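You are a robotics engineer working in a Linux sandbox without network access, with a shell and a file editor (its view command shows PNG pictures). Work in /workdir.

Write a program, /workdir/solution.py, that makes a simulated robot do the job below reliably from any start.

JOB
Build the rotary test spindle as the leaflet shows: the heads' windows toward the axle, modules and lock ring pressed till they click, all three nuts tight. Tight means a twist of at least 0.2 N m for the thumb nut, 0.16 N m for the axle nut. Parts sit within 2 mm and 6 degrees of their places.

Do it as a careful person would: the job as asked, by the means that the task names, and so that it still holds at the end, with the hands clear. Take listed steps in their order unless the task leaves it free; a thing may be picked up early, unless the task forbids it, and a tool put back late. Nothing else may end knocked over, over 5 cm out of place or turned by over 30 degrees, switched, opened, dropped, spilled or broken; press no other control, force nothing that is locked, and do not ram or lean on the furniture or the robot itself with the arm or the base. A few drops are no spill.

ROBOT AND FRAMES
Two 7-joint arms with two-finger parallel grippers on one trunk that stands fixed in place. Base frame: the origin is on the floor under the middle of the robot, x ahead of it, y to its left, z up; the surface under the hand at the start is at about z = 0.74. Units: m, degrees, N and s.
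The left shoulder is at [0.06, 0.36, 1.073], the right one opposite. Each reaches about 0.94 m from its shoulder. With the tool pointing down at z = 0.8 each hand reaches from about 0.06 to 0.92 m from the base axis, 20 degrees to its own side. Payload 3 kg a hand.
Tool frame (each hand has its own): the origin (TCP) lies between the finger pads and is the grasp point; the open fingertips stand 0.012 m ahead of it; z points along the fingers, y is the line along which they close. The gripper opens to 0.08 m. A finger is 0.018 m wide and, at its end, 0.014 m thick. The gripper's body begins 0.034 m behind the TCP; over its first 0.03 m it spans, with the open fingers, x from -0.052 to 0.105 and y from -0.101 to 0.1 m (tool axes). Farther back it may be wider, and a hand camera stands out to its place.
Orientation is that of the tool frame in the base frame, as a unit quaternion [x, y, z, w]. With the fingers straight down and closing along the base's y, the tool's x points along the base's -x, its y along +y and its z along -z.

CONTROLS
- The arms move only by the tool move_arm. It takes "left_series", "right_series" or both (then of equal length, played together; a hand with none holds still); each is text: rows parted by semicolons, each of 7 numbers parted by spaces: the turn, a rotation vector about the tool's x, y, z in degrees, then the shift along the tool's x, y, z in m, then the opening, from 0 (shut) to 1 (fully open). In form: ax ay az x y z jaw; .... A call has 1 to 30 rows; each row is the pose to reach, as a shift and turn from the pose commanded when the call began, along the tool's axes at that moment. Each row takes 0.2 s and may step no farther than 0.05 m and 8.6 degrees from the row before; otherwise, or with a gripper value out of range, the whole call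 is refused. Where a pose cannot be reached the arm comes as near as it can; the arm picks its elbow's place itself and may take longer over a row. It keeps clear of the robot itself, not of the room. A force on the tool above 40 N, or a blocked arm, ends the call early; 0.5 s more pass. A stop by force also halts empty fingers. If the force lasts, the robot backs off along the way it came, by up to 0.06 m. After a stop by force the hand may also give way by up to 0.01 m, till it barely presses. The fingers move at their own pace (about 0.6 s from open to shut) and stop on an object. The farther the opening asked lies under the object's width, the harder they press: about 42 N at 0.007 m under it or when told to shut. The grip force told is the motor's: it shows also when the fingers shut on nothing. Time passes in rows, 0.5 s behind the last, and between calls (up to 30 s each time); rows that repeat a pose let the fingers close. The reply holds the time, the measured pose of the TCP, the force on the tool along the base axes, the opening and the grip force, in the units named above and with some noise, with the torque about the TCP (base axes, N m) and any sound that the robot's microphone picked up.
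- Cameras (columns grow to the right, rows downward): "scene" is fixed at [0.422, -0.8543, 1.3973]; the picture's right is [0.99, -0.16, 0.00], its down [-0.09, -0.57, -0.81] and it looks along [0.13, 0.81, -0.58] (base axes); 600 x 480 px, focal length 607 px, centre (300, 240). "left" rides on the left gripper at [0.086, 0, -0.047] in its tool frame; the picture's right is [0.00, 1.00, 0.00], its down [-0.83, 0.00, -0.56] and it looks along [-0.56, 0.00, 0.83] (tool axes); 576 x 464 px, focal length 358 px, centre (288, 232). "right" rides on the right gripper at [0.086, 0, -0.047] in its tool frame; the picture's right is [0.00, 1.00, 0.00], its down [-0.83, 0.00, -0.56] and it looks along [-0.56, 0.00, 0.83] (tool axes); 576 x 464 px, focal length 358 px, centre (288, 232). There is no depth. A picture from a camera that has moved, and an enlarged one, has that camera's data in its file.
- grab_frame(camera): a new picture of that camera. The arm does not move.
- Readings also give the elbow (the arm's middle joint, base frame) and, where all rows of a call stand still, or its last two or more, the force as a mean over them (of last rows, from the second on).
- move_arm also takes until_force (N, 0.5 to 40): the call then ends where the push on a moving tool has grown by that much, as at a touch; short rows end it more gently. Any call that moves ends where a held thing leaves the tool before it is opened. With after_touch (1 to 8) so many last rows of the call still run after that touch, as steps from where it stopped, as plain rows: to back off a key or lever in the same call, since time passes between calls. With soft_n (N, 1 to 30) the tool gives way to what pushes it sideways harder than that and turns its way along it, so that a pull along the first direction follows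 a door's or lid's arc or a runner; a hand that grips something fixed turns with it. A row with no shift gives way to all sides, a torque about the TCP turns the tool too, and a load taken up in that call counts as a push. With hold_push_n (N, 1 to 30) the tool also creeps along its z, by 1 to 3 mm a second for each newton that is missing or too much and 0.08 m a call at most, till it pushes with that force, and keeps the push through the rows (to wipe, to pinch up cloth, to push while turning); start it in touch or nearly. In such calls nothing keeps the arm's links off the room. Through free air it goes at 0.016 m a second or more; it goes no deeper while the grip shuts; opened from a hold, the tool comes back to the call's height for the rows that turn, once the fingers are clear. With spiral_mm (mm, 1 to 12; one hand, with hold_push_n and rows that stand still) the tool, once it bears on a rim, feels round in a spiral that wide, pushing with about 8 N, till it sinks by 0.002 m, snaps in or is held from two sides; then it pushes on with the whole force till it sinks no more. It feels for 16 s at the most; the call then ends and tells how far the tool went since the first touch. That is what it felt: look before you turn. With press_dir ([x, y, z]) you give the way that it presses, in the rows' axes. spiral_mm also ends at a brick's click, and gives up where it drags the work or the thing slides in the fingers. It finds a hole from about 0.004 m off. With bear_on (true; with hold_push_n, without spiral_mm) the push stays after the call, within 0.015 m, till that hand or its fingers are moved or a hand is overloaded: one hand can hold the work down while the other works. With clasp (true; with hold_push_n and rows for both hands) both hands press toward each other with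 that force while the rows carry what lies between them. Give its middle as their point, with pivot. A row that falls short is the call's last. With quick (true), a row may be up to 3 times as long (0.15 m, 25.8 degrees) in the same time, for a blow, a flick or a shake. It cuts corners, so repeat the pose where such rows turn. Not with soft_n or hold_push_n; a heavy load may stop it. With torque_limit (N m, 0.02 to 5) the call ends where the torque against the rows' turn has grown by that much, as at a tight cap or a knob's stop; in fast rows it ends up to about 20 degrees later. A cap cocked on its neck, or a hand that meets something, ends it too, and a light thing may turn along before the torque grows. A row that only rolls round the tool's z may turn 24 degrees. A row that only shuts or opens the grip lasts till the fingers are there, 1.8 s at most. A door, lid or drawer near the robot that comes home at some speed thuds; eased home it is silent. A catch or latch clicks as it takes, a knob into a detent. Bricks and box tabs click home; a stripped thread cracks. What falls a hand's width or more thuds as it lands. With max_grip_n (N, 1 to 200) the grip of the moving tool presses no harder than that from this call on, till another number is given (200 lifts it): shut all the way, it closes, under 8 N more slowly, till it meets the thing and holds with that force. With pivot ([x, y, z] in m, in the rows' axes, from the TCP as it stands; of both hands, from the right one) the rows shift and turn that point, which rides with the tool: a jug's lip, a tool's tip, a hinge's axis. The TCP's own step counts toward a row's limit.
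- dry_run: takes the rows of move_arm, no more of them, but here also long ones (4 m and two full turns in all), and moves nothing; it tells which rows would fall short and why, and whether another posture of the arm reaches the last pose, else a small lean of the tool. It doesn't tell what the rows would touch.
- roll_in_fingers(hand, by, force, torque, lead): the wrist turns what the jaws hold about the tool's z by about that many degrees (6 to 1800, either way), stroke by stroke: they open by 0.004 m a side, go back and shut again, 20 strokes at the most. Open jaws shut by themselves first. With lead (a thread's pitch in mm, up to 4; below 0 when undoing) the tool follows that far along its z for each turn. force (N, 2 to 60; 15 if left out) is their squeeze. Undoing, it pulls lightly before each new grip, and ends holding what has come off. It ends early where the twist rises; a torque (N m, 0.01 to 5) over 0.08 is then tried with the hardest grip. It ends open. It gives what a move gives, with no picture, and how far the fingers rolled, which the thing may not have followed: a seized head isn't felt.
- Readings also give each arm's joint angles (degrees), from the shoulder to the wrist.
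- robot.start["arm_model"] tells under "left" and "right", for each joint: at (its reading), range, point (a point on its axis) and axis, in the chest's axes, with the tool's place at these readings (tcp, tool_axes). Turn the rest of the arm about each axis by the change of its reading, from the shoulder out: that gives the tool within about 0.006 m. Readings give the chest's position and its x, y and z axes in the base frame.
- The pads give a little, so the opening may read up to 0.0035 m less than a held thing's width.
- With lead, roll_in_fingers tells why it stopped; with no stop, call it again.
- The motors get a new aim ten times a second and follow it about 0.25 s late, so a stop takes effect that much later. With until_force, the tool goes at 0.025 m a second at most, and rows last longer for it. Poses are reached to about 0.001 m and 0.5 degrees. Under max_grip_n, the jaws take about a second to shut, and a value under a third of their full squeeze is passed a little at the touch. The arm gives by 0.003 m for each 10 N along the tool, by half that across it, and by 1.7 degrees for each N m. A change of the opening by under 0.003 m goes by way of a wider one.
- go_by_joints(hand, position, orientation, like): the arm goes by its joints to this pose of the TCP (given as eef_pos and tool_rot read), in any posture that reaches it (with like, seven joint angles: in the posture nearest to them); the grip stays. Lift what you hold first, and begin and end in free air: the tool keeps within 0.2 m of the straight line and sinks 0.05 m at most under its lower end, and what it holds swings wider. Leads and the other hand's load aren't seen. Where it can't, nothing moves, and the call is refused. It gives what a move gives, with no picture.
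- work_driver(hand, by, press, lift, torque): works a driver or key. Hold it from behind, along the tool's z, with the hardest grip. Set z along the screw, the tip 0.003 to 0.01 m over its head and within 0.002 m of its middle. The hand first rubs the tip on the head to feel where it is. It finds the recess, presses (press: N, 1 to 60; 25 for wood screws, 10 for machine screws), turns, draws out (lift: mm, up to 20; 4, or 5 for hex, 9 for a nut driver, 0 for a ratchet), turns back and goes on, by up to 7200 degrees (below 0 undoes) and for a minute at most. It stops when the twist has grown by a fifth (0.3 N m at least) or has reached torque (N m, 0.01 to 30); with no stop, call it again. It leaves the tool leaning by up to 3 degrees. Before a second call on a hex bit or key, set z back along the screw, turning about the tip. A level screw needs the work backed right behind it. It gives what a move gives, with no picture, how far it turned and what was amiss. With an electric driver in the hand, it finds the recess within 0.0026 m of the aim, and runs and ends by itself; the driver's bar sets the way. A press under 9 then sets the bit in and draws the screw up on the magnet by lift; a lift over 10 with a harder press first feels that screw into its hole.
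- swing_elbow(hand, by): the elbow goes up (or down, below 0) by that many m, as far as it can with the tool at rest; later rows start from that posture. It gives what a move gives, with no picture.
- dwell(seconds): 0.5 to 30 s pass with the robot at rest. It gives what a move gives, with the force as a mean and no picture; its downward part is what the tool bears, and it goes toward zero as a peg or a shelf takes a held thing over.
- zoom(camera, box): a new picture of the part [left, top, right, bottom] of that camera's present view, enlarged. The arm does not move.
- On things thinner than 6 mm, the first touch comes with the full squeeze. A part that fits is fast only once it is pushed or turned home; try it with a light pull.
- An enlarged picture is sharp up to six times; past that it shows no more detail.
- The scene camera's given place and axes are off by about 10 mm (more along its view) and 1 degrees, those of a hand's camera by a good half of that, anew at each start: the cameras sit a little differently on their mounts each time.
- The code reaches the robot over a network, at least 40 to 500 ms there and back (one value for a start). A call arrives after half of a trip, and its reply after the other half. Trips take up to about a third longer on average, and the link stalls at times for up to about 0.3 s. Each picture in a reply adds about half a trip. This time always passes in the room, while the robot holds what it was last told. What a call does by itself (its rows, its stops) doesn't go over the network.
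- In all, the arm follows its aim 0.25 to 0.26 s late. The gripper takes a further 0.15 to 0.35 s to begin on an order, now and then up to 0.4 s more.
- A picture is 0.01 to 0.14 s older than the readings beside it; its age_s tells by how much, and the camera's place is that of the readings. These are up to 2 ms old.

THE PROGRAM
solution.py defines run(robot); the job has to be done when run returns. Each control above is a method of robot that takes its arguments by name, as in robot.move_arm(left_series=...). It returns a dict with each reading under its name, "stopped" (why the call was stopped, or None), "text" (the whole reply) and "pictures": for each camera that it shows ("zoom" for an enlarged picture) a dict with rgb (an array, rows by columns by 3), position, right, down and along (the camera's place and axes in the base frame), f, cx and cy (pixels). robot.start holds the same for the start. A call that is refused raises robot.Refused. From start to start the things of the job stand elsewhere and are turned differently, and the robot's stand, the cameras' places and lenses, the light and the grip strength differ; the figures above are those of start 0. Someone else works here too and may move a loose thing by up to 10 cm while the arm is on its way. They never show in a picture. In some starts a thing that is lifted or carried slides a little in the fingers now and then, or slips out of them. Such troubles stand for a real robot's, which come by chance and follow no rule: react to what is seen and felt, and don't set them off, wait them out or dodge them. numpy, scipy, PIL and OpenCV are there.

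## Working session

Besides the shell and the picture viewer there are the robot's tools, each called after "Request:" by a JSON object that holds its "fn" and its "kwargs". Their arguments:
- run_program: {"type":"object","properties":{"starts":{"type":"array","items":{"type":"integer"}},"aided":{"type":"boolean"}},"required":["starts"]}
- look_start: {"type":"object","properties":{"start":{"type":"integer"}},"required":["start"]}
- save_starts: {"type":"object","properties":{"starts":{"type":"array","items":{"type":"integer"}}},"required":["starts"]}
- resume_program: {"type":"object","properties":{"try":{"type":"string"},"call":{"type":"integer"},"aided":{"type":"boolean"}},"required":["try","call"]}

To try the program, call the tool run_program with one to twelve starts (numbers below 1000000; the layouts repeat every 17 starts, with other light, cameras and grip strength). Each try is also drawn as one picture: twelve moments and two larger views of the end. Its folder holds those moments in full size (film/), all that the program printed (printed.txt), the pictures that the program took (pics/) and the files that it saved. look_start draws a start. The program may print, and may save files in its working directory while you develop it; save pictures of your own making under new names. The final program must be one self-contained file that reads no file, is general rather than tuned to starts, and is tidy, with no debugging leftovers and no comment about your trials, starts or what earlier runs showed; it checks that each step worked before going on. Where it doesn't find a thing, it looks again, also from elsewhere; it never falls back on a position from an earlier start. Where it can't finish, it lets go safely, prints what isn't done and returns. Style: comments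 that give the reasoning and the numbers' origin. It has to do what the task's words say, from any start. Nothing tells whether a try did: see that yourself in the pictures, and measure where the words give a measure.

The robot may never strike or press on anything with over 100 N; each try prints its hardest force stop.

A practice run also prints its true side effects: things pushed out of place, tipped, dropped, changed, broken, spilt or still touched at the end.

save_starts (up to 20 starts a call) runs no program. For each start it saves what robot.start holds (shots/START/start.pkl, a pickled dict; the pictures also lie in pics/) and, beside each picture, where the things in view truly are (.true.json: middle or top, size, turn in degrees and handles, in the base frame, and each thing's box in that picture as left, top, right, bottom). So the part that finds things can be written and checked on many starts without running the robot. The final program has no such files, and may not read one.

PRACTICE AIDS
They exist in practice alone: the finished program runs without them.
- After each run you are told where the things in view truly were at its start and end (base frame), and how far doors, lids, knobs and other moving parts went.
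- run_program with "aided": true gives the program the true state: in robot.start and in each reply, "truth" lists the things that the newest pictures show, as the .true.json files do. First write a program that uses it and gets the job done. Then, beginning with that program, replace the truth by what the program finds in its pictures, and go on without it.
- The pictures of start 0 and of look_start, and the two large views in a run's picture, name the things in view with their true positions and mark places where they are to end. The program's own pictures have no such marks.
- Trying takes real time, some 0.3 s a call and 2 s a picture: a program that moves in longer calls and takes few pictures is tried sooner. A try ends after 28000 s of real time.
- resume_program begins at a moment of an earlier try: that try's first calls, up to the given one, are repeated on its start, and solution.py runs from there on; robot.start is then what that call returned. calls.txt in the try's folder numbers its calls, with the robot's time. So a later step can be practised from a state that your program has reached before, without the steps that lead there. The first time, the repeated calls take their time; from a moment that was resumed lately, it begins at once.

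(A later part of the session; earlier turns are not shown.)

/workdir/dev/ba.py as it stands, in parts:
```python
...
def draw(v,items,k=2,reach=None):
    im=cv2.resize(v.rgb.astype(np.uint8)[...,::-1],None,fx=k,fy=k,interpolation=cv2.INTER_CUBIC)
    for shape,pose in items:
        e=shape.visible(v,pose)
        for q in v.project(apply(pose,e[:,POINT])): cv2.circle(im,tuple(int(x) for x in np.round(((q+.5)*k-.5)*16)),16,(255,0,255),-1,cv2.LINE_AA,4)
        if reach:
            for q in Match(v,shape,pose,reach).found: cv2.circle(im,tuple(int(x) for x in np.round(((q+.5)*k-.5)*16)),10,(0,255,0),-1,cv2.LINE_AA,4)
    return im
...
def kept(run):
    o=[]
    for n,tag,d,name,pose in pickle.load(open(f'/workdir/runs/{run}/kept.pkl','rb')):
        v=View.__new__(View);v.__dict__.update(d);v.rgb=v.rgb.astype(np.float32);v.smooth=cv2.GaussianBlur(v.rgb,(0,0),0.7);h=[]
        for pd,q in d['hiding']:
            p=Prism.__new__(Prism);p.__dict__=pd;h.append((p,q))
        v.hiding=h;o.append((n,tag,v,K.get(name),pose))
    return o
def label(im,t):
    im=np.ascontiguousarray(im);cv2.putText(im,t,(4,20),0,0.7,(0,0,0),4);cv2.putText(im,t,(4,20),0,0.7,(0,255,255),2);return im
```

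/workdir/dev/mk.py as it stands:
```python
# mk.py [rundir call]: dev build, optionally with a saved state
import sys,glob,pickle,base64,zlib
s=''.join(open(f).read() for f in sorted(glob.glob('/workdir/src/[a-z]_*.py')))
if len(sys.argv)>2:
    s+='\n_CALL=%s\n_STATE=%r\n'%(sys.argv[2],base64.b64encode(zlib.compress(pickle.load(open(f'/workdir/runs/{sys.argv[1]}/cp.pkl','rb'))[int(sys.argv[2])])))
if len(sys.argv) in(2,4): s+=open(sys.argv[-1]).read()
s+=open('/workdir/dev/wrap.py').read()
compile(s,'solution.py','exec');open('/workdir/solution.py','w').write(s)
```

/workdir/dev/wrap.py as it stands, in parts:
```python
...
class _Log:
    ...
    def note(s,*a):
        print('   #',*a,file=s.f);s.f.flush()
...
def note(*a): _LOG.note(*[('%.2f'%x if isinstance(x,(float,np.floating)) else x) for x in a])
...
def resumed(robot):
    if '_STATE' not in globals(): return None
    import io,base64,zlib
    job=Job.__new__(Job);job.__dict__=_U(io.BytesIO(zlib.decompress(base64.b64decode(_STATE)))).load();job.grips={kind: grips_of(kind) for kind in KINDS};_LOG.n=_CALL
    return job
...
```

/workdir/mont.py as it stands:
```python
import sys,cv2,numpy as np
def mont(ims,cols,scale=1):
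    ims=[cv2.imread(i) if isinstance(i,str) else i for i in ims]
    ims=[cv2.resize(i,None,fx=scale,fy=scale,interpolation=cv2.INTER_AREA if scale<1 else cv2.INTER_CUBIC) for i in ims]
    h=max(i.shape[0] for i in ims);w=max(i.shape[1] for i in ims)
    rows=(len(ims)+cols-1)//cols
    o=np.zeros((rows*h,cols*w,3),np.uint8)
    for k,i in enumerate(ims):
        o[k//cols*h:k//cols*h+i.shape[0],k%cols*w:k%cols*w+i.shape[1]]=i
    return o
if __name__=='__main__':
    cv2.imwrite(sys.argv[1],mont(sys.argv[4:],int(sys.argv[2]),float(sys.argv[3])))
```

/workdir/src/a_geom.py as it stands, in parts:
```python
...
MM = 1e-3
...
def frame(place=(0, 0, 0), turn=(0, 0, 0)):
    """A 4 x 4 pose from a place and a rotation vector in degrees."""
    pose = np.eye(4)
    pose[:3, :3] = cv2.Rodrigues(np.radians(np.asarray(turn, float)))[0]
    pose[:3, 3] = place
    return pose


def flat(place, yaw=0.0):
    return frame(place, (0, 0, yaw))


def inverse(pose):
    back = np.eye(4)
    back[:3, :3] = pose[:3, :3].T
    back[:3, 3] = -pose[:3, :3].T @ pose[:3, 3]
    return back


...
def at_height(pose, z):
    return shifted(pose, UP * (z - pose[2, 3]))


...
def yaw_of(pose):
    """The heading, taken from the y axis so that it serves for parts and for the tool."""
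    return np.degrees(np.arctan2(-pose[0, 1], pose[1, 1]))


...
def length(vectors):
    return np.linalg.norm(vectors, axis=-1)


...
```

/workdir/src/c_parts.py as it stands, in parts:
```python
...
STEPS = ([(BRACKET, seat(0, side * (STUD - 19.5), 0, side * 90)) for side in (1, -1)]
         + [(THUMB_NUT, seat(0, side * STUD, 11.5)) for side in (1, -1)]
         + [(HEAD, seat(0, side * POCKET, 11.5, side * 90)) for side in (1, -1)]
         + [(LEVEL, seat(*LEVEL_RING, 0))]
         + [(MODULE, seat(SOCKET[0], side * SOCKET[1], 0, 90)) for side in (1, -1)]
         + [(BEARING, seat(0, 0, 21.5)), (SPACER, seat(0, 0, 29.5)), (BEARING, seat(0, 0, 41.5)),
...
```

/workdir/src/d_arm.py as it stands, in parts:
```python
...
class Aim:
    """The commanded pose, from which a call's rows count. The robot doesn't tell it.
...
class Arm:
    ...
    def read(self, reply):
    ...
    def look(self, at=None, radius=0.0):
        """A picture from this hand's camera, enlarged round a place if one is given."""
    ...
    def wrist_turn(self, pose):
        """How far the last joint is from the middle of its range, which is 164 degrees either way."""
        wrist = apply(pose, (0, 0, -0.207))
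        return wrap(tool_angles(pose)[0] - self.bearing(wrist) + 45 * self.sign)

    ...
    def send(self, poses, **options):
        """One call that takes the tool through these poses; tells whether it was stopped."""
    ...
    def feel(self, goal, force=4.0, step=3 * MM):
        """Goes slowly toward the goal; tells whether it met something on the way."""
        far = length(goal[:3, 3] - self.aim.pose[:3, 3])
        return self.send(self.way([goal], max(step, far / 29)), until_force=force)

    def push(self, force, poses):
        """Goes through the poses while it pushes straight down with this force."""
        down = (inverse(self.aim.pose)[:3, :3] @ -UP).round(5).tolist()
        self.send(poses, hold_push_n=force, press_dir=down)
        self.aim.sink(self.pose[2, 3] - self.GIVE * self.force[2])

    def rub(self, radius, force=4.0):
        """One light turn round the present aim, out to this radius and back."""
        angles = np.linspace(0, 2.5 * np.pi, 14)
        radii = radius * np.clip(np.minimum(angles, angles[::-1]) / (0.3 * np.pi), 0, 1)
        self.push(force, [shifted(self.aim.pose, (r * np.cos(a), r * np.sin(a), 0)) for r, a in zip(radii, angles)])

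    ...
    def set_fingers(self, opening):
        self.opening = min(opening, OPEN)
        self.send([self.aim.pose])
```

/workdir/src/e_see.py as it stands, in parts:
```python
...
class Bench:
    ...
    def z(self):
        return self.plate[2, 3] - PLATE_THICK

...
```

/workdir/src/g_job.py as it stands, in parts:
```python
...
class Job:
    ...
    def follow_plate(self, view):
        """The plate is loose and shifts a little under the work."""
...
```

Request:
{"fn": "run_program", "kwargs": {"starts": [0,1,2,3,4,7]}}

```text
start 0: the program ran to its end; ended at 1179 s after 396 calls; force stops 0; side effects: none; picture: runs/017_start0/film.png
truly, at the start (base frame, m): head bracket middle [0.412, 0.232, 0.747], turned 21.0 degrees; read head middle [0.662, 0.191, 0.749], turned -97.0 degrees; ball bearing middle [0.516, -0.366, 0.744], turned -91.0 degrees; head bracket middle [0.681, 0.15, 0.751], turned 7.0 degrees; read head middle [0.794, -0.125, 0.745], turned 145.0 degrees; ball bearing middle [0.545, 0.033, 0.744], turned -45.0 degrees; bubble level middle [0.707, 0.206, 0.75], turned -179.0 degrees; bearing spacer middle [0.689, -0.244, 0.75], turned 21.0 degrees; spindle hub middle [0.617, -0.283, 0.761], turned -90.0 degrees; code disc middle [0.705, -0.36, 0.75], turned -90.0 degrees; thumb nut middle [0.792, 0.083, 0.747], turned 0.0 degrees; interface module middle [0.596, 0.253, 0.76], turned -63.0 degrees; thumb nut middle [0.837, 0.354, 0.747], turned 75.0 degrees; interface module middle [0.837, 0.279, 0.756], turned -4.0 degrees; lock ring middle [0.827, -0.29, 0.745], turned 12.0 degrees; axle nut middle [0.454, -0.226, 0.749], turned -35.0 degrees
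truly, at the end (base frame, m): head bracket middle [0.66, 0.041, 0.763], turned 89.0 degrees; head bracket middle [0.659, -0.08, 0.763], turned -91.0 degrees; read head middle [0.66, -0.064, 0.773], turned -91.0 degrees; bubble level middle [0.611, -0.086, 0.762], turned 84.0 degrees; spindle hub middle [0.66, -0.019, 0.793], turned -68.0 degrees; code disc middle [0.66, -0.019, 0.786], turned -61.0 degrees; thumb nut middle [0.659, -0.1, 0.775], turned 111.0 degrees; interface module middle [0.71, 0.046, 0.772], turned -90.0 degrees; thumb nut middle [0.66, 0.06, 0.775], turned -3.0 degrees; interface module middle [0.709, -0.086, 0.772], turned -91.0 degrees; lock ring middle [0.66, -0.019, 0.798], turned 41.0 degrees; axle nut middle [0.66, -0.02, 0.815], turned -21.0 degrees; spindle base middle [0.66, -0.02, 0.778], turned -91.0 degrees; leaflet middle [0.95, 0.016, 0.873], turned -86.0 degrees; kitting tray middle [0.675, -0.305, 0.744], turned -90.0 degrees; kitting tray middle [0.675, 0.265, 0.744], turned -90.0 degrees

start 1: the program ran to its end; ended at 1446 s after 441 calls; force stops 0; side effects: none; picture: runs/017_start1/film.png
truly, at the start (base frame, m): head bracket middle [0.463, 0.154, 0.747], turned 172.0 degrees; read head middle [0.458, 0.223, 0.745], turned 29.0 degrees; ball bearing middle [0.657, -0.205, 0.748], turned 83.0 degrees; head bracket middle [0.807, 0.361, 0.747], turned 155.0 degrees; read head middle [0.766, 0.008, 0.745], turned 159.0 degrees; ball bearing middle [0.455, -0.013, 0.744], turned 72.0 degrees; bubble level middle [0.566, 0.18, 0.75], turned -171.0 degrees; bearing spacer middle [0.543, -0.107, 0.746], turned -78.0 degrees; spindle hub middle [0.456, 0.065, 0.757], turned 135.0 degrees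; code disc middle [0.602, -0.366, 0.75], turned -114.0 degrees; thumb nut middle [0.59, 0.351, 0.751], turned 18.0 degrees; interface module middle [0.65, 0.242, 0.76], turned 16.0 degrees; thumb nut middle [0.752, 0.113, 0.747], turned -60.0 degrees; interface module middle [0.368, 0.111, 0.756], turned -159.0 degrees; lock ring middle [0.532, -0.273, 0.749], turned -155.0 degrees; axle nut middle [0.622, -0.272, 0.753], turned 138.0 degrees
truly, at the end (base frame, m): head bracket middle [0.609, 0.091, 0.763], turned 85.0 degrees; read head middle [0.608, 0.075, 0.773], turned 85.0 degrees; ball bearing middle [0.603, 0.03, 0.802], turned 90.0 degrees; head bracket middle [0.598, -0.03, 0.763], turned -95.0 degrees; read head middle [0.599, -0.015, 0.773], turned -95.0 degrees; ball bearing middle [0.604, 0.03, 0.782], turned 77.0 degrees; bubble level middle [0.55, -0.031, 0.762], turned 94.0 degrees; bearing spacer middle [0.603, 0.03, 0.792], turned -88.0 degrees; spindle hub middle [0.604, 0.03, 0.793], turned 134.0 degrees; code disc middle [0.604, 0.03, 0.786], turned -92.0 degrees; thumb nut middle [0.611, 0.11, 0.775], turned -89.0 degrees; interface module middle [0.647, -0.041, 0.772], turned -96.0 degrees; thumb nut middle [0.596, -0.05, 0.775], turned -175.0 degrees; interface module middle [0.66, 0.091, 0.772], turned -96.0 degrees; lock ring middle [0.604, 0.03, 0.798], turned -75.0 degrees; axle nut middle [0.603, 0.03, 0.815], turned 158.0 degrees

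start 2: the program ran to its end; ended at 1115 s after 296 calls; force stops 1, the hardest at 40 N; side effects: none; picture: runs/017_start2/film.png
truly, at the start (base frame, m): head bracket middle [0.461, 0.267, 0.747], turned 114.0 degrees; read head middle [0.895, 0.379, 0.745], turned 70.0 degrees; ball bearing middle [0.802, -0.141, 0.744], turned 119.0 degrees; head bracket middle [0.723, 0.426, 0.747], turned 27.0 degrees; read head middle [0.51, 0.394, 0.745], turned 115.0 degrees; bubble level middle [0.68, 0.367, 0.75], turned -144.0 degrees; bearing spacer middle [0.78, 0.059, 0.746], turned -115.0 degrees; spindle hub middle [0.551, -0.182, 0.757], turned 155.0 degrees; code disc middle [0.736, -0.376, 0.75], turned -91.0 degrees; thumb nut middle [0.702, 0.278, 0.751], turned -121.0 degrees; interface module middle [0.628, 0.312, 0.76], turned 137.0 degrees; thumb nut middle [0.613, 0.15, 0.751], turned -90.0 degrees; interface module middle [0.728, 0.11, 0.756], turned 48.0 degrees; lock ring middle [0.718, -0.247, 0.749], turned -64.0 degrees; axle nut middle [0.791, -0.025, 0.749], turned -174.0 degrees; spindle base middle [0.66, -0.02, 0.778], turned -90.0 degrees
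truly, at the end (base frame, m): head bracket middle [0.659, 0.042, 0.763], turned 89.0 degrees; read head middle [0.658, -0.062, 0.774], turned -92.0 degrees; ball bearing middle [0.802, -0.141, 0.744], turned 119.0 degrees; head bracket middle [0.658, -0.079, 0.763], turned -91.0 degrees; read head middle [0.659, 0.026, 0.773], turned 89.0 degrees; bubble level middle [0.609, -0.084, 0.762], turned 129.0 degrees; bearing spacer middle [0.78, 0.059, 0.746], turned -115.0 degrees; spindle hub middle [0.551, -0.182, 0.757], turned 155.0 degrees; code disc middle [0.736, -0.376, 0.75], turned -91.0 degrees; thumb nut middle [0.657, -0.099, 0.775], turned -172.0 degrees; interface module middle [0.688, 0.044, 0.766], turned 89.0 degrees; thumb nut middle [0.66, 0.061, 0.775], turned -160.0 degrees; interface module middle [0.708, 0.046, 0.777], turned 89.0 degrees; lock ring middle [0.718, -0.247, 0.749], turned -64.0 degrees; axle nut middle [0.791, -0.025, 0.749], turned -174.0 degrees; spindle base middle [0.658, -0.019, 0.778], turned -91.0 degrees
DEV CRASH ValueError('min() iterable argument is empty')

start 3: the program ran to its end; ended at 1172 s after 510 calls; force stops 0; side effects: none; picture: runs/017_start3/film.png
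truly, at the start (base frame, m): head bracket middle [0.434, 0.433, 0.747], turned 91.0 degrees; read head middle [0.615, 0.382, 0.749], turned 149.0 degrees; ball bearing middle [0.446, -0.203, 0.744], turned -179.0 degrees; head bracket middle [0.418, 0.203, 0.747], turned -91.0 degrees; read head middle [0.788, -0.064, 0.745], turned -156.0 degrees; ball bearing middle [0.492, -0.14, 0.744], turned -44.0 degrees; bubble level middle [0.494, 0.158, 0.746], turned -133.0 degrees; bearing spacer middle [0.758, -0.138, 0.75], turned -143.0 degrees; spindle hub middle [0.915, -0.258, 0.757], turned 110.0 degrees; code disc middle [0.648, -0.263, 0.75], turned 108.0 degrees; thumb nut middle [0.507, -0.006, 0.747], turned 8.0 degrees; interface module middle [0.731, 0.2, 0.76], turned 169.0 degrees; thumb nut middle [0.665, 0.307, 0.751], turned 63.0 degrees; interface module middle [0.802, 0.492, 0.756], turned 167.0 degrees; lock ring middle [0.43, -0.293, 0.745], turned -147.0 degrees; axle nut middle [0.442, -0.021, 0.749], turned 170.0 degrees
truly, at the end (base frame, m): head bracket middle [0.658, 0.091, 0.763], turned 91.0 degrees; read head middle [0.658, 0.076, 0.773], turned 91.0 degrees; head bracket middle [0.659, -0.03, 0.763], turned -86.0 degrees; ball bearing middle [0.659, 0.031, 0.802], turned -47.0 degrees; bubble level middle [0.612, -0.036, 0.762], turned -79.0 degrees; spindle hub middle [0.659, 0.031, 0.793], turned 178.0 degrees; code disc middle [0.659, 0.031, 0.786], turned 137.0 degrees; thumb nut middle [0.658, 0.111, 0.775], turned 1.0 degrees; interface module middle [0.708, 0.097, 0.772], turned 91.0 degrees; thumb nut middle [0.666, -0.091, 0.747], turned 133.0 degrees; interface module middle [0.709, -0.035, 0.772], turned 90.0 degrees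; lock ring middle [0.659, 0.031, 0.798], turned -136.0 degrees; axle nut middle [0.659, 0.031, 0.815], turned 180.0 degrees; spindle base middle [0.659, 0.031, 0.778], turned -89.0 degrees; leaflet middle [0.923, 0.099, 0.873], turned -87.0 degrees; kitting tray middle [0.681, 0.303, 0.744], turned -88.0 degrees

start 4: the program ran to its end; ended at 1527 s after 466 calls; force stops 0; side effects: none; picture: runs/017_start4/film.png
truly, at the start (base frame, m): head bracket middle [0.454, -0.011, 0.747], turned -156.0 degrees; read head middle [0.684, 0.145, 0.749], turned 144.0 degrees; ball bearing middle [0.5, -0.141, 0.744], turned 112.0 degrees; head bracket middle [0.44, 0.133, 0.747], turned -97.0 degrees; read head middle [0.816, 0.04, 0.745], turned 94.0 degrees; ball bearing middle [0.825, -0.434, 0.744], turned -5.0 degrees; bubble level middle [0.51, -0.081, 0.746], turned -27.0 degrees; bearing spacer middle [0.67, -0.343, 0.75], turned -174.0 degrees; spindle hub middle [0.471, -0.235, 0.757], turned 23.0 degrees; code disc middle [0.705, -0.46, 0.75], turned -90.0 degrees; thumb nut middle [0.882, 0.272, 0.747], turned 106.0 degrees; interface module middle [0.685, 0.246, 0.76], turned -151.0 degrees; thumb nut middle [0.539, -0.015, 0.747], turned -118.0 degrees; interface module middle [0.817, 0.214, 0.756], turned 152.0 degrees; lock ring middle [0.456, -0.351, 0.745], turned -64.0 degrees; axle nut middle [0.447, -0.494, 0.749], turned -76.0 degrees
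truly, at the end (base frame, m): head bracket middle [0.66, -0.058, 0.763], turned 88.0 degrees; head bracket middle [0.655, -0.179, 0.763], turned -93.0 degrees; read head middle [0.656, -0.163, 0.773], turned -93.0 degrees; bubble level middle [0.607, -0.182, 0.762], turned -84.0 degrees; spindle hub middle [0.657, -0.118, 0.793], turned 41.0 degrees; code disc middle [0.657, -0.118, 0.786], turned -48.0 degrees; thumb nut middle [0.654, -0.198, 0.775], turned 0.0 degrees; interface module middle [0.71, -0.054, 0.772], turned 88.0 degrees; thumb nut middle [0.66, -0.038, 0.775], turned -160.0 degrees; interface module middle [0.704, -0.186, 0.772], turned 88.0 degrees; lock ring middle [0.657, -0.118, 0.798], turned -46.0 degrees; axle nut middle [0.657, -0.118, 0.815], turned -23.0 degrees; spindle base middle [0.657, -0.118, 0.778], turned -92.0 degrees; leaflet middle [0.944, -0.178, 0.873], turned -91.0 degrees; kitting tray middle [0.675, 0.165, 0.744], turned -90.0 degrees; kitting tray middle [0.675, -0.405, 0.744], turned -90.0 degrees

start 7: the program ran to its end; ended at 315 s after 152 calls; force stops 0; side effects: none; picture: runs/017_start7/film.png
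truly, at the start (base frame, m): head bracket middle [0.759, 0.208, 0.747], turned 76.0 degrees; read head middle [0.713, 0.156, 0.749], turned -155.0 degrees; ball bearing middle [0.732, -0.012, 0.744], turned -94.0 degrees; head bracket middle [0.685, 0.47, 0.747], turned -109.0 degrees; read head middle [0.459, 0.318, 0.745], turned -90.0 degrees; ball bearing middle [0.699, -0.231, 0.744], turned -6.0 degrees; bubble level middle [0.473, 0.166, 0.746], turned 130.0 degrees; bearing spacer middle [0.536, -0.154, 0.746], turned 146.0 degrees; spindle hub middle [0.456, -0.093, 0.757], turned -78.0 degrees; code disc middle [0.562, -0.352, 0.75], turned -86.0 degrees; thumb nut middle [0.55, 0.19, 0.751], turned -69.0 degrees; interface module middle [0.796, 0.366, 0.756], turned -22.0 degrees; thumb nut middle [0.4, 0.293, 0.747], turned -63.0 degrees; interface module middle [0.697, 0.373, 0.76], turned -177.0 degrees; lock ring middle [0.501, -0.463, 0.745], turned -165.0 degrees; axle nut middle [0.708, -0.286, 0.749], turned 83.0 degrees
truly, at the end (base frame, m): head bracket middle [0.772, 0.145, 0.747], turned 80.0 degrees; read head middle [0.713, 0.156, 0.749], turned -155.0 degrees; ball bearing middle [0.732, -0.012, 0.744], turned -94.0 degrees; head bracket middle [0.61, 0.041, 0.763], turned 90.0 degrees; read head middle [0.459, 0.318, 0.745], turned -90.0 degrees; ball bearing middle [0.699, -0.231, 0.744], turned -6.0 degrees; bubble level middle [0.473, 0.166, 0.746], turned 130.0 degrees; bearing spacer middle [0.536, -0.154, 0.746], turned 146.0 degrees; spindle hub middle [0.456, -0.093, 0.757], turned -78.0 degrees; code disc middle [0.562, -0.352, 0.75], turned -86.0 degrees; thumb nut middle [0.55, 0.19, 0.751], turned -69.0 degrees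; interface module middle [0.796, 0.366, 0.756], turned -22.0 degrees; thumb nut middle [0.4, 0.293, 0.747], turned -63.0 degrees; interface module middle [0.697, 0.373, 0.76], turned -177.0 degrees; lock ring middle [0.501, -0.463, 0.745], turned -165.0 degrees; axle nut middle [0.708, -0.286, 0.749], turned 83.0 degrees
DEV CRASH Trouble('gave up')
```

```bash
cd /workdir && cat > dev/sum.py <<'EOF'
import sys,re
for run in sys.argv[1:]:
    print('==',run,end='')
    for l in open(f'/workdir/runs/{run}/log.txt'):
        if not l.startswith('   #'):
            m=re.search(r'heard: [^|]*',l)
            if m: print(' <%s %s>'%(l.split()[0],m[0][7:].strip()),end='')
            if 'STOP' in l and 'touch' not in l and 'rose to the torque' not in l: print(' <%s %s>'%(l.split()[0],l.split('STOP')[1].strip()[:110]),end='')
            continue
        w=l[5:].replace('[',' ').replace(']',' ').split();f=lambda *i:','.join('%.1f'%float(w[k]) for k in i)
        if w[0]=='=====':
            if w[1]!='over': print('\n'+w[-1],w[-3][:6],end='')
        elif w[0]=='landed': print(' L'+f(3),end='')
        elif w[0]=='rubbed': print(' r'+f(4),end='')
        elif w[0]=='pressed': print(' P'+f(1,2,3),end='')
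        elif w[0]=='rolled': print(' R%d%s'%(float(w[1]),w[2][0]),end='')
        elif w[0]=='carried' and (max(abs(float(w[1])),abs(float(w[2])))>0.3 or float(w[4])<0.6): print(' C'+f(1,2,4),end='')
        elif w[0]=='built': print(' B'+f(1,4,5),end='')
        elif w[0] in('TROUBLE','STAGE','real') or w[0]=='missing' and len(w)>1: print(' !'+' '.join(w[:9]),end='')
    print()
EOF
python3 dev/sum.py 017_start{0,1,2,3,4,7}
```

```text
== 017_start0
42 bracke L-0.0 P0.6,-0.4,-0.1 B0.8,0.2,0.8
61 bracke L-0.1 P0.4,-0.5,-0.1 B0.8,0.5,0.9
79 nut L6.6 R900F R900F R416T B1.0,0.7,1.0
99 nut L7.1 R900F R900F R752T B0.4,1.1,1.0
119 head L2.7 r2.8 r2.8 r2.8 r2.8 r2.8 r1.7 r0.4 L0.4 P0.1,1.7,0.4 B0.5,-0.5,1.0
145 head L2.0 r1.9 r1.9 r1.9 r1.9 r1.9 r1.0 r-0.2 P0.3,-1.3,-0.3 B0.5,-1.0,0.5
171 level L0.1 P0.3,-0.4,-0.1 B0.9,-0.2,0.9
190 module L7.1 r5.5 r5.3 r5.2 r5.1 L5.0 r5.0 r4.8 r4.4 <211 snap> P0.1,-0.1,-0.5 B0.8,-0.1,0.8
216 module C-0.5,-0.1,1.0 L5.7 r5.2 r5.0 r5.0 r4.9 r4.7 r4.4 r4.1 <236 snap> P0.4,0.4,-0.5 B0.8,-0.6,0.8
241 bearin L26.4 r19.4 L13.4 r3.1 L0.7 P-0.6,0.0,0.3 B0.6,0.3,0.8
264 spacer L0.1 P-0.2,0.0,0.1 B0.7,0.5,0.7
282 bearin L0.2 P0.2,-0.2,0.2 B0.9,0.3,0.9
300 hub L28.2 r6.0 L0.7 P-0.3,-0.1,0.6 B0.7,0.2,0.7
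320 disc L1.1 r1.1 r1.1 L1.1 r1.1 r1.1 L1.1 r1.1 L1.1 r1.3 L1.3 r1.3 L1.3 P0.3,0.7,1.5 B0.4,1.6,0.8
350 ring L18.3 <363 snap> r2.5 r2.5 r2.5 r2.5 r2.5 r2.5 r2.5 P0.8,1.1,0.1 B0.3,2.6,0.6
375 nut C-0.3,0.1,1.0 L9.9 r7.0 R900F R900F R407T B0.9,0.6,0.9 !real time 2069 cpu 39
== 017_start1
42 bracke L1.2 r-0.3 P0.2,-0.4,-0.4 B0.7,0.5,0.8
62 bracke !STAGE 0.44 -0.12 0.74 L19.7 r6.2 L3.8 r3.4 r3.0 r2.6 r1.6 r1.4 r1.0 L0.6 P0.7,-0.0,0.4 B0.7,-0.1,0.8
101 nut L6.3 R900F R900F R534T B0.2,-0.3,0.2
122 nut L6.6 R900F R900F R614T B0.4,0.3,0.9
142 head L1.9 r1.8 r2.2 r2.2 r-0.2 P0.4,1.6,-0.2 B0.5,-0.2,1.0
164 head !STAGE 0.46 -0.1 0.74 C0.1,0.1,0.6 L1.7 r1.7 r1.7 r1.8 r1.8 r1.8 r1.8 r1.8 P-0.2,1.0,1.7 B0.7,0.9,0.7
201 level L3.0 r2.9 r1.7 r1.4 r0.1 L0.1 P0.1,0.2,0.0 B1.0,0.0,0.9
225 module L7.0 r5.0 r4.7 r4.6 r4.5 r4.1 r3.9 r3.7 <245 snap> P-0.0,-0.5,-1.1 B1.0,-0.9,1.0
250 module L6.9 r5.7 r5.4 r5.3 r5.2 r4.7 r4.4 L4.2 r4.1 <271 snap> P0.4,-0.3,-0.4 B0.8,-0.2,0.8
276 bearin L25.3 r4.9 L0.3 P0.4,-0.2,0.2 B0.8,0.4,0.8
296 spacer L15.4 r1.6 L0.5 P-0.2,0.4,0.1 B0.6,0.6,0.7
317 bearin L6.0 r0.6 P0.1,0.1,0.6 B0.5,0.7,0.9
336 hub L28.3 r5.7 L0.3 P-0.4,-0.1,0.2 B0.9,0.1,0.9
357 disc L1.7 r1.6 r1.6 r1.6 L1.6 r1.6 L1.6 r1.6 L1.6 r1.6 L1.6 r1.6 L1.6 P1.0,0.5,1.6 B0.4,1.9,0.8
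388 ring L3.4 <401 snap> r2.1 r2.1 r2.1 r2.1 r2.1 r2.1 r2.1 L2.1 P0.3,0.6,1.8 B0.2,2.5,0.6
414 nut L9.9 r7.0 R900F R900F R880F R720F R720F R720F B0.3,-0.4,0.3 !real time 2580 cpu 39
== 017_start2
42 bracke L20.6 r13.7 L8.9 r0.7 L-0.1 P-0.3,-0.6,-0.1 B0.7,0.2,0.8
65 bracke L5.7 r-0.1 P0.1,-0.7,-0.1 B0.9,0.3,0.9
84 nut L6.3 R900F R900F <101 fingers rolled: 544.0 | strokes: 6 | stopped: it turns too hard, or the strokes slip, at about 0.25 N m> R544F R900F R840F R766T B0.3,-0.0,0.3
110 nut L6.6 R900F R900F R890F R661F R64T B0.3,0.4,0.3
134 head L1.0 r0.1 P0.3,0.7,0.1 B0.5,-0.1,1.0
153 head !STAGE 0.5 -0. 0.74 C0.1,0.0,0.5 L1.7 r1.8 r1.8 r1.8 r1.7 r1.7 r1.7 r1.8 P0.2,0.8,1.8 B0.4,1.2,0.7
190 level L3.1 r2.6 r1.5 r1.4 r0.2 P0.5,0.5,0.1 B0.9,0.2,0.9
213 module C-0.3,0.2,0.3 <224 stops so far: 1, the hardest at 40 N | stopped in row 1 (left hand): the force on the tool passed its limit at> !TROUBLE the left arm was stopped: stopped in row L17.8 r7.0 r7.0 r7.0 r7.0 r7.0 r7.0 r7.0 P3.0,-0.6,6.3 B0.3,0.3,0.3
271 module !TROUBLE the interface module is not where it was !missing 'interface module' !real time 1470 cpu 55
== 017_start3
42 bracke L20.8 r9.7 L7.3 r1.7 L-0.2 P0.3,0.2,-0.2 B0.8,-0.2,0.8
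65 bracke L20.6 r12.0 L9.1 r1.0 L-0.1 P-0.0,-0.4,-0.1 B0.9,0.6,0.9
87 nut L6.5 R900F R900F R412T B0.2,0.9,0.3
107 nut !TROUBLE the thumb nut is not where it was L6.3 <146 fingers rolled: 170.0 | strokes: 2 | stopped: the grip shut on nothing> R170F <148 fingers rolled: 0.0 | strokes: 0 | stopped: the jaws are shut, and hold nothing> R0F <150 fingers rolled: 0.0 | strokes: 0 | stopped: the jaws are shut, and hold nothing> R0F <152 fingers rolled: 0.0 | strokes: 0 | stopped: the jaws are shut, and hold nothing> R0F <154 fingers rolled: 0.0 | strokes: 0 | stopped: the jaws are shut, and hold nothing> R0F <156 fingers rolled: 0.0 | strokes: 0 | stopped: the jaws are shut, and hold nothing> R0F B0.1,-0.3,0.1
159 head L1.5 r0.3 P-0.1,2.1,0.3 B0.5,-0.3,1.0
178 head L2.1 r2.1 r2.1 r2.1 r2.0 r2.0 r2.0 r2.0 P-1.4,1.1,2.0 B0.5,1.9,0.6
204 level L-0.6 P0.7,-0.7,-0.7 B1.0,-0.3,1.0
223 module L7.5 r5.7 r5.5 r5.4 r5.3 r5.2 r5.2 r5.0 <243 snap> P0.5,0.2,-0.4 B0.6,-0.9,0.9
248 module <256 stopped in row 17 (left hand): the held thing left the tool; the commanded pose is now the measured one> !TROUBLE the left arm was stopped: stopped in row L7.7 r5.6 r5.5 r5.1 r4.8 r4.6 r4.4 r4.3 L4.3 <299 snap> P0.4,-0.0,-0.5 B0.8,-0.5,0.8
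304 bearin <313 stopped in row 11 (right hand): the held thing left the tool; the commanded pose is now the measured one> !TROUBLE the right arm was stopped: stopped in row L25.9 r22.4 L22.3 r7.3 L0.3 P0.4,0.1,0.3 B0.3,1.1,0.8
357 spacer L17.3 r0.5 P0.1,0.2,0.4 B0.7,0.8,0.8
376 bearin L5.8 r0.8 P0.4,-0.4,0.7 B0.9,0.1,0.9
395 hub !STAGE 0.5 0.06 0.74 L30.1 r22.8 L15.8 r6.3 L1.9 r0.8 P0.2,-0.3,0.7 B0.5,-0.7,0.9
430 disc L1.6 r1.6 r1.4 L1.4 r1.4 r1.4 L1.4 r1.4 L1.4 r1.4 L1.4 r1.4 L1.4 P0.4,-0.5,1.4 B0.7,0.6,0.8
461 ring L19.2 r17.4 r9.9 L4.4 r3.3 <478 snap> r2.3 r2.3 r2.3 r2.2 L2.3 P0.7,0.9,1.3 B0.3,2.1,0.6
488 nut L9.3 r6.8 R900F R900F R390T B0.8,0.2,0.9 !real time 2140 cpu 86
== 017_start4
42 bracke !TROUBLE the head bracket is not where it was L7.2 r-0.1 P-0.0,0.3,-0.2 B0.9,0.5,0.9
87 bracke L6.6 r0.1 P0.4,0.2,0.1 B0.8,0.2,0.8
106 nut L8.2 r6.2 R900F R900F R900F R454T B0.4,0.3,1.0
129 nut !STAGE 0.48 -0. 0.74 L6.2 R900F R900F R900F R900F R272T B0.1,-1.2,0.2
166 head L2.5 r2.4 r2.5 r2.5 r2.5 r2.5 r2.5 r2.6 P0.3,-1.1,2.5 B0.8,0.3,0.8
192 head !STAGE 0.48 -0. 0.74 C-0.5,-0.0,0.6 L2.4 r2.4 r2.5 r2.5 r2.5 r2.5 r2.5 r2.5 P-0.5,-0.1,2.4 B0.8,0.1,0.7
229 level L1.4 r1.4 r1.4 r1.4 r1.3 r1.3 r1.3 L1.3 r1.3 P0.1,0.9,1.3 B1.0,-0.0,1.0
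255 module L8.1 r5.4 r5.2 r5.2 r5.0 r4.9 r4.8 r4.5 <276 snap> P0.5,0.3,-0.3 B0.7,-1.1,1.0
281 module !STAGE 0.48 -0. 0.74 L8.0 r5.5 r5.3 r5.2 r5.1 r5.1 r4.7 r4.5 <313 snap> P-0.1,-0.1,-0.6 B0.9,-0.4,0.9
318 bearin L25.6 r11.2 L0.5 P-0.1,0.5,0.5 B0.8,0.6,0.8
338 spacer L17.8 r0.5 P0.4,0.4,0.5 B0.7,0.7,0.8
357 bearin L5.5 r0.5 P0.3,0.5,0.5 B0.7,0.8,0.9
376 hub L0.2 P0.8,-0.2,0.2 B0.4,0.5,0.9
394 disc C0.3,-0.2,0.7 L1.5 r1.6 r1.7 r1.7 r1.6 L1.6 r1.5 r1.5 r1.5 P0.5,0.4,1.5 B0.5,1.4,0.8
420 ring L18.5 <433 snap> r2.1 r2.1 r2.1 r2.1 r2.4 r2.4 r2.4 P1.0,0.5,-0.3 B0.3,2.8,0.6
445 nut L9.7 r6.9 R900F R900F R621T B0.9,0.7,0.9 !real time 2373 cpu 61
== 017_start7
42 bracke L0.2 P0.3,-0.3,0.1 B0.7,-0.1,0.8
61 bracke !STAGE 0.42 0.02 0.74 !TROUBLE the head bracket is not where it was !TROUBLE there is no way to get at the !TROUBLE there is no way to get at the !TROUBLE there is no way to get at the !real time 495 cpu 139
```

```bash
cd /workdir && python3 - <<'EOF'
exec(open('/workdir/dev/ba.py').read())
ims=[]
for run,rs in(('017_start3',[(134,143)]),('017_start2',[(214,224),(246,256)]),('017_start4',[(170,178)])):
  for n,tag,v,k,pose in kept(run):
    if tag!='survey' and any(a<=n<=b for a,b in rs): ims.append(label(draw(v,[(k.shape,pose)] if k else [],1),f'{run[-1]}:{n} {tag}'))
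cv2.imwrite('v/a.jpg',mont(ims,5,0.6))
EOF
sed -n '/^14[2-6] /p' runs/017_start3/log.txt | sed 's/ q=\[[^]]*\]//' | cut -c1-260; sed -n '/^21[5-9] /p;/^22[0-4] /p' runs/017_start2/log.txt | sed 's/ q=\[[^]]*\]//' | cut -c1-200
```

```text
142 zoom camera=left box=[170.456, 294.819, 345.522, 435.845] ->   
143 grab_frame camera=left ->   
144 move_arm left=1:0.1403 -0.1408 -0.6451 0.668 0.406 30.39 0 -> t=408.4 p=[660.4,-53.6,795.0] yaw=-74.5 z=[0.2,-0.1] F=[0.5,0.1,-1.0] T=[-0.03,-0.02,-0.01] w=23.7 g=29.2  
145 move_arm left=8:0.06221 -0.06733 -0.01849 0.317 0.194 15.18 0 until_force=3 -> t=409.8 p=[660.7,-53.5,790.3] yaw=-74.5 z=[0.2,-0.1] F=[-2.0,1.7,-3.1] T=[-0.04,-0.01,-0.04] w=23.8 g=29.2 STOP stopped in row 4 (left hand): touch
146 roll_in_fingers hand=left by=900 lead=1.0 torque=0.3 -> t=431.8 p=[661.7,-53.9,790.9] yaw=-64.5 z=[-0.2,-0.4] F=[0.0,0.2,0.4] T=[-0.01,-0.03,0.01] w=0.2 g=0.1 STOP fingers rolled: 170.0 | strokes: 2 | stopped: the grip shut on nothing
215 grab_frame camera=left ->   
216 move_arm left=2:0.01499 -0.002239 -0.1152 0.179 -0.482 50.59 0.275 -> t=986.2 p=[628.7,313.5,799.7] yaw=-42.9 z=[0.2,-0.1] F=[0.4,-0.8,0.9] T=[-0.01,0.02,0.01] w=21.8 g=0.0  
217 zoom camera=left box=[159.006, 223.094, 392.648, 411.306] ->   
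218 move_arm left=10:0.0233 0.000174 -0.5565 -0.074 -0.312 27.54 0.275 until_force=4.0 -> t=988.9 p=[628.2,313.8,770.7] yaw=-42.5 z=[0.1,-0.0] F=[0.3,-1.0,0.2] T=[0.01,-0.01,0.0] w=21.8 g=0.1  
219 move_arm left=1:0 0 0 0 0 0 0 -> t=990.0 p=[628.2,313.8,770.7] yaw=-42.5 z=[0.2,-0.1] F=[0.3,0.1,0.0] T=[-0.02,0.03,0.02] w=11.3 g=22.7  
220 zoom camera=left box=[146.622, 260.24, 399.565, 464.0] ->   
221 move_arm left=13:-0.02483 -0.2221 48.64 -238.2 -141.5 -53.51 0 -> t=993.3 p=[710.1,49.3,824.9] yaw=-90.8 z=[0.4,-0.1] F=[0.1,0.2,0.1] T=[-0.01,0.0,-0.03] w=11.0 g=22.6  
222 zoom camera=left box=[152.341, 260.553, 404.896, 464.0] ->   
223 grab_frame camera=left ->   
224 move_arm left=1:0.01616 0.00301 0.1581 -0.128 0.018 32.08 0 -> t=994.6 p=[709.5,47.6,800.7] yaw=-90.6 z=[0.3,-0.0] F=[-1.0,0.1,1.6] T=[0.0,0.0,0.0] w=11.0 g=23.0 STOP stops so far: 1, the hardest 
```

View /workdir/v/a.jpg

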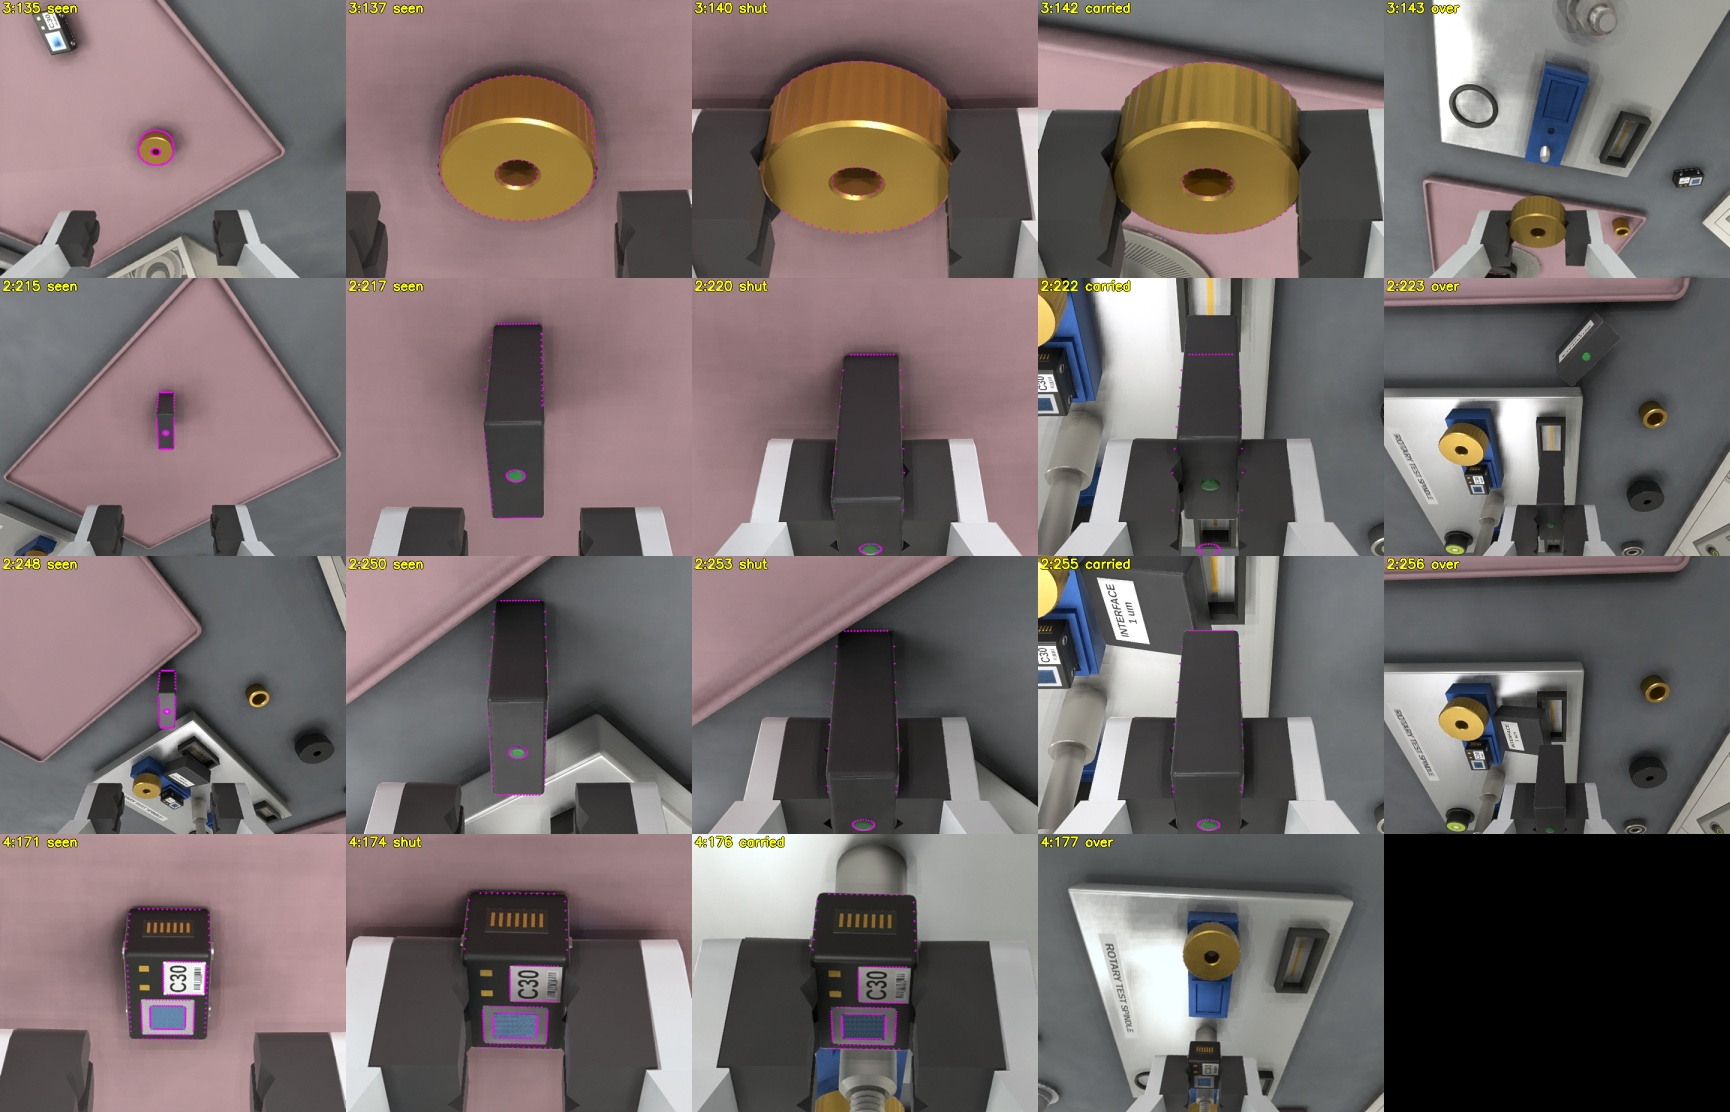

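```bash
cd /workdir && for s in 0 1 2 3 4; do echo $s $(grep -m3 'over checkpoint' runs/017_start$s/log.txt | tail -1) $(grep -m1 -B3 '# held' runs/017_start$s/log.txt | grep -o 'g=[0-9.]*' | tail -1); done; grep 'over checkpoint' runs/017_start3/log.txt | sed -n 4p; cat > dev/probe5.py <<'EOF'

def run(robot):
    job=resumed(robot);part,plan,tool=job.spot;arm=plan.arm
    goal=min((job.bench.plate@s for k,s in STEPS if k is part.kind),key=lambda g:length((g-tool)[:2,3]))
    ax=frame(goal[:3,3]);z=lambda:round((arm.pose-tool)[2,3]*1e3,1)
    def arc(by,step=20,lead=0):
        n=int(np.ceil(abs(by)/step));return [ax@flat((0,0,-lead*a/360*MM),-a)@inverse(ax)@arm.aim.pose for a in np.linspace(0,by,n+1)[1:]]
    arm.send(arc(arm.wrist_turn(arm.pose)-150))
    arm.feel(at_height(arm.aim.pose,tool[2,3]),3,2*MM);note('landed',z())
    for r in(.5,.8,1.1):
        if z()>7.5: arm.rub(r*MM);note('rub',z())
    for i in range(7):
        if i: arm.push(3,arc(50,15))
        z0=z();p=arm.aim.pose;arm.send([at_height(p,arm.pose[2,3]+1.8*MM)]*4);note(i*50,z0,z(),arm.force,arm.reply[arm.side+'_joint angles'][6])
    arm.send([at_height(p,p[2,3]+MM)])
    for i in range(9):
        arm.set_fingers(0.034);arm.send(arc(arm.wrist_turn(arm.pose)-150));arm.opening=0;arm.send([arm.aim.pose],max_grip_n=10)
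        y=arm.wrist_turn(arm.pose);P=arc(300,23,1);st=arm.send(P,torque_limit=0.08)
        if st: arm.aim=Aim(arm.pose)
        note('stroke',i,st,y-arm.wrist_turn(arm.pose),z(),arm.force,arm.torque,arm.reply['clock'])
        if i>=6: v=arm.look();job.follow_plate(v)
    arm.set_fingers(0.034);arm.send(arc(arm.wrist_turn(arm.pose)-50));arm.opening=0;arm.send([arm.aim.pose],max_grip_n=200)
    for i in range(16):
        P=arc(1.5);arm.send(P*5);note('twist',i,yaw_of(arm.pose),arm.torque[2],arm.force)
    job.follow_plate(arm.look())
EOF
python3 dev/mk.py 017_start3 144 dev/probe5.py
```

```text
0 # ===== over checkpoint 90 g=42.1
1 # ===== over checkpoint 113 g=27.7
2 # ===== over checkpoint 95 g=23.4
3 # ===== over checkpoint 98 g=28.9
4 # ===== over checkpoint 117 g=34.7
   # ===== over checkpoint 144
```

Request:
{"fn": "resume_program", "kwargs": {"try": "017_start3", "call": 144}}

```text
start 3: the program ran to its end; ended at 558 s after 78 calls; force stops 0; side effects: spin nut is still touched; picture: runs/018_start3/film.png
truly, at the start (base frame, m): head bracket middle [0.434, 0.433, 0.747], turned 91.0 degrees; read head middle [0.615, 0.382, 0.749], turned 149.0 degrees; ball bearing middle [0.446, -0.203, 0.744], turned -179.0 degrees; head bracket middle [0.418, 0.203, 0.747], turned -91.0 degrees; read head middle [0.788, -0.064, 0.745], turned -156.0 degrees; ball bearing middle [0.492, -0.14, 0.744], turned -44.0 degrees; bubble level middle [0.494, 0.158, 0.746], turned -133.0 degrees; bearing spacer middle [0.758, -0.138, 0.75], turned -143.0 degrees; spindle hub middle [0.915, -0.258, 0.757], turned 110.0 degrees; code disc middle [0.648, -0.263, 0.75], turned 108.0 degrees; thumb nut middle [0.507, -0.006, 0.747], turned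 8.0 degrees; interface module middle [0.731, 0.2, 0.76], turned 169.0 degrees; thumb nut middle [0.665, 0.307, 0.751], turned 63.0 degrees; interface module middle [0.802, 0.492, 0.756], turned 167.0 degrees; lock ring middle [0.43, -0.293, 0.745], turned -147.0 degrees; axle nut middle [0.442, -0.021, 0.749], turned 170.0 degrees
truly, at the end (base frame, m): head bracket middle [0.658, 0.091, 0.763], turned 91.0 degrees; read head middle [0.615, 0.382, 0.749], turned 149.0 degrees; ball bearing middle [0.446, -0.203, 0.744], turned -179.0 degrees; head bracket middle [0.66, -0.03, 0.763], turned -89.0 degrees; read head middle [0.788, -0.064, 0.745], turned -156.0 degrees; ball bearing middle [0.492, -0.14, 0.744], turned -44.0 degrees; bearing spacer middle [0.758, -0.138, 0.75], turned -143.0 degrees; spindle hub middle [0.915, -0.258, 0.757], turned 110.0 degrees; code disc middle [0.648, -0.263, 0.75], turned 108.0 degrees; thumb nut middle [0.658, 0.11, 0.775], turned 1.0 degrees; interface module middle [0.731, 0.2, 0.76], turned 169.0 degrees; thumb nut middle [0.66, -0.05, 0.775], turned -36.0 degrees; interface module middle [0.802, 0.492, 0.756], turned 167.0 degrees; lock ring middle [0.43, -0.293, 0.745], turned -147.0 degrees; axle nut middle [0.442, -0.021, 0.749], turned 170.0 degrees; spindle base middle [0.659, 0.03, 0.778], turned -89.0 degrees
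```

```bash
cd /workdir && grep -E '^   #|heard|REFUSED' runs/018_start3/log.txt | cut -c1-200; grep STOP runs/018_start3/log.txt | sed 's/.*STOP//' | cut -c1-200
```

```text
   # landed 9.40
   # rub 9.30
   # rub 9.10
   # rub 9.20
   # 0 9.20 11.50 [-0.4  0.5 -0.6] 98.00
   # 50 9.10 10.20 [ 0.4 -0.2 -0.8] 52.80
   # 100 9.20 10.20 [-0.1  0.4 -0.5] 8.30
   # 150 8.60 10.40 [-0.7 -0.4 -0.2] -36.60
   # 200 6.20 6.20 [-1.6 -1.7 -4.2] -82.30
   # 250 6.20 6.20 [-6.9  1.4 -0.1] -128.50
   # 300 6.00 6.00 [-5.7 -0.3 -1.5] -175.30
   # stroke 0 False 300.41 5.10 [-4.5  0.8 -0.3] [ 0.07 -0.05 -0.01] 452.80
   # stroke 1 False 300.25 4.40 [-3.4 -1.2  0.6] [-0.01  0.05 -0.04] 463.40
   # stroke 2 False 300.07 4.00 [-3.9  0.5  1.1] [ 0.05  0.04 -0.01] 474.50
   # stroke 3 False 300.02 2.20 [-4.1  1.9 -0.7] [ 0.04  0.03 -0.03] 484.20
   # stroke 4 False 300.18 2.00 [-2.6  3.3  0.2] [ 0.02 -0.03 -0.01] 495.50
   # stroke 5 False 300.13 1.30 [-4.8  2.   0.4] [ 0.03 -0.04 -0.04] 505.20
   # stroke 6 True 254.64 0.80 [0.8 0.8 0.6] [-0.07  0.01  0.05] 516.30
   # plate [ 1.24 -0.67] [660.09  30.03] 1.51 0.79 173
   # stroke 7 True 23.09 1.80 [-1.5 -2.5  0.1] [-0.01  0.02  0.09] 523.70
   # plate [-1.66  0.15] [658.43  30.18] 0.36 0.95 165
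   # stroke 8 True 5.54 1.90 [-0.7  1.9  0.6] [ 0.02  0.01 -0.03] 528.50
   # plate [0.15 0.01] [658.58  30.19] 0.29 0.98 177
   # twist 0 -30.74 0.06 [-0.9 -0.8 -0.2]
   # twist 1 -32.05 0.03 [ 0.1  0.5 -0.2]
   # twist 2 -33.46 0.03 [-1.  -2.2 -1.2]
   # twist 3 -35.17 0.03 [-3.1  0.1 -1.8]
   # twist 4 -36.62 0.04 [-3.   1.2 -0.3]
   # twist 5 -38.17 0.03 [-4.8  1.3  0. ]
   # twist 6 -39.62 0.03 [-5.3  1.6  0.3]
   # twist 7 -41.22 0.09 [-4.   1.  -0.1]
   # twist 8 -42.82 -0.04 [-1.2  0.9 -2.8]
   # twist 9 -44.31 -0.04 [-1.4  1.  -2.8]
   # twist 10 -45.64 0.03 [-1.5  0.6 -1.5]
   # twist 11 -47.03 0.12 [-0.1 -3.2 -3.6]
   # twist 12 -48.52 0.07 [-1.8 -3.7 -2.9]
   # twist 13 -49.80 0.13 [-2.1 -3.2 -3.8]
   # twist 14 -51.44 0.16 [ 0.3 -1.3 -4.1]
   # twist 15 -52.98 0.13 [-1.2  0.3 -0.3]
   # plate [0.41 0.37] [658.99  30.56] 0.90 0.97 179
   # real time 342 cpu 1
 stopped in row 4 (left hand): touch
 stopped in row 14 (left hand): the torque grew by the amount asked; the commanded pose is now the measured one
 stopped in row 3 (left hand): the torque grew by the amount asked; the commanded pose is now the measured one
 stopped in row 2 (left hand): the torque grew by the amount asked; the commanded pose is now the measured one
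```

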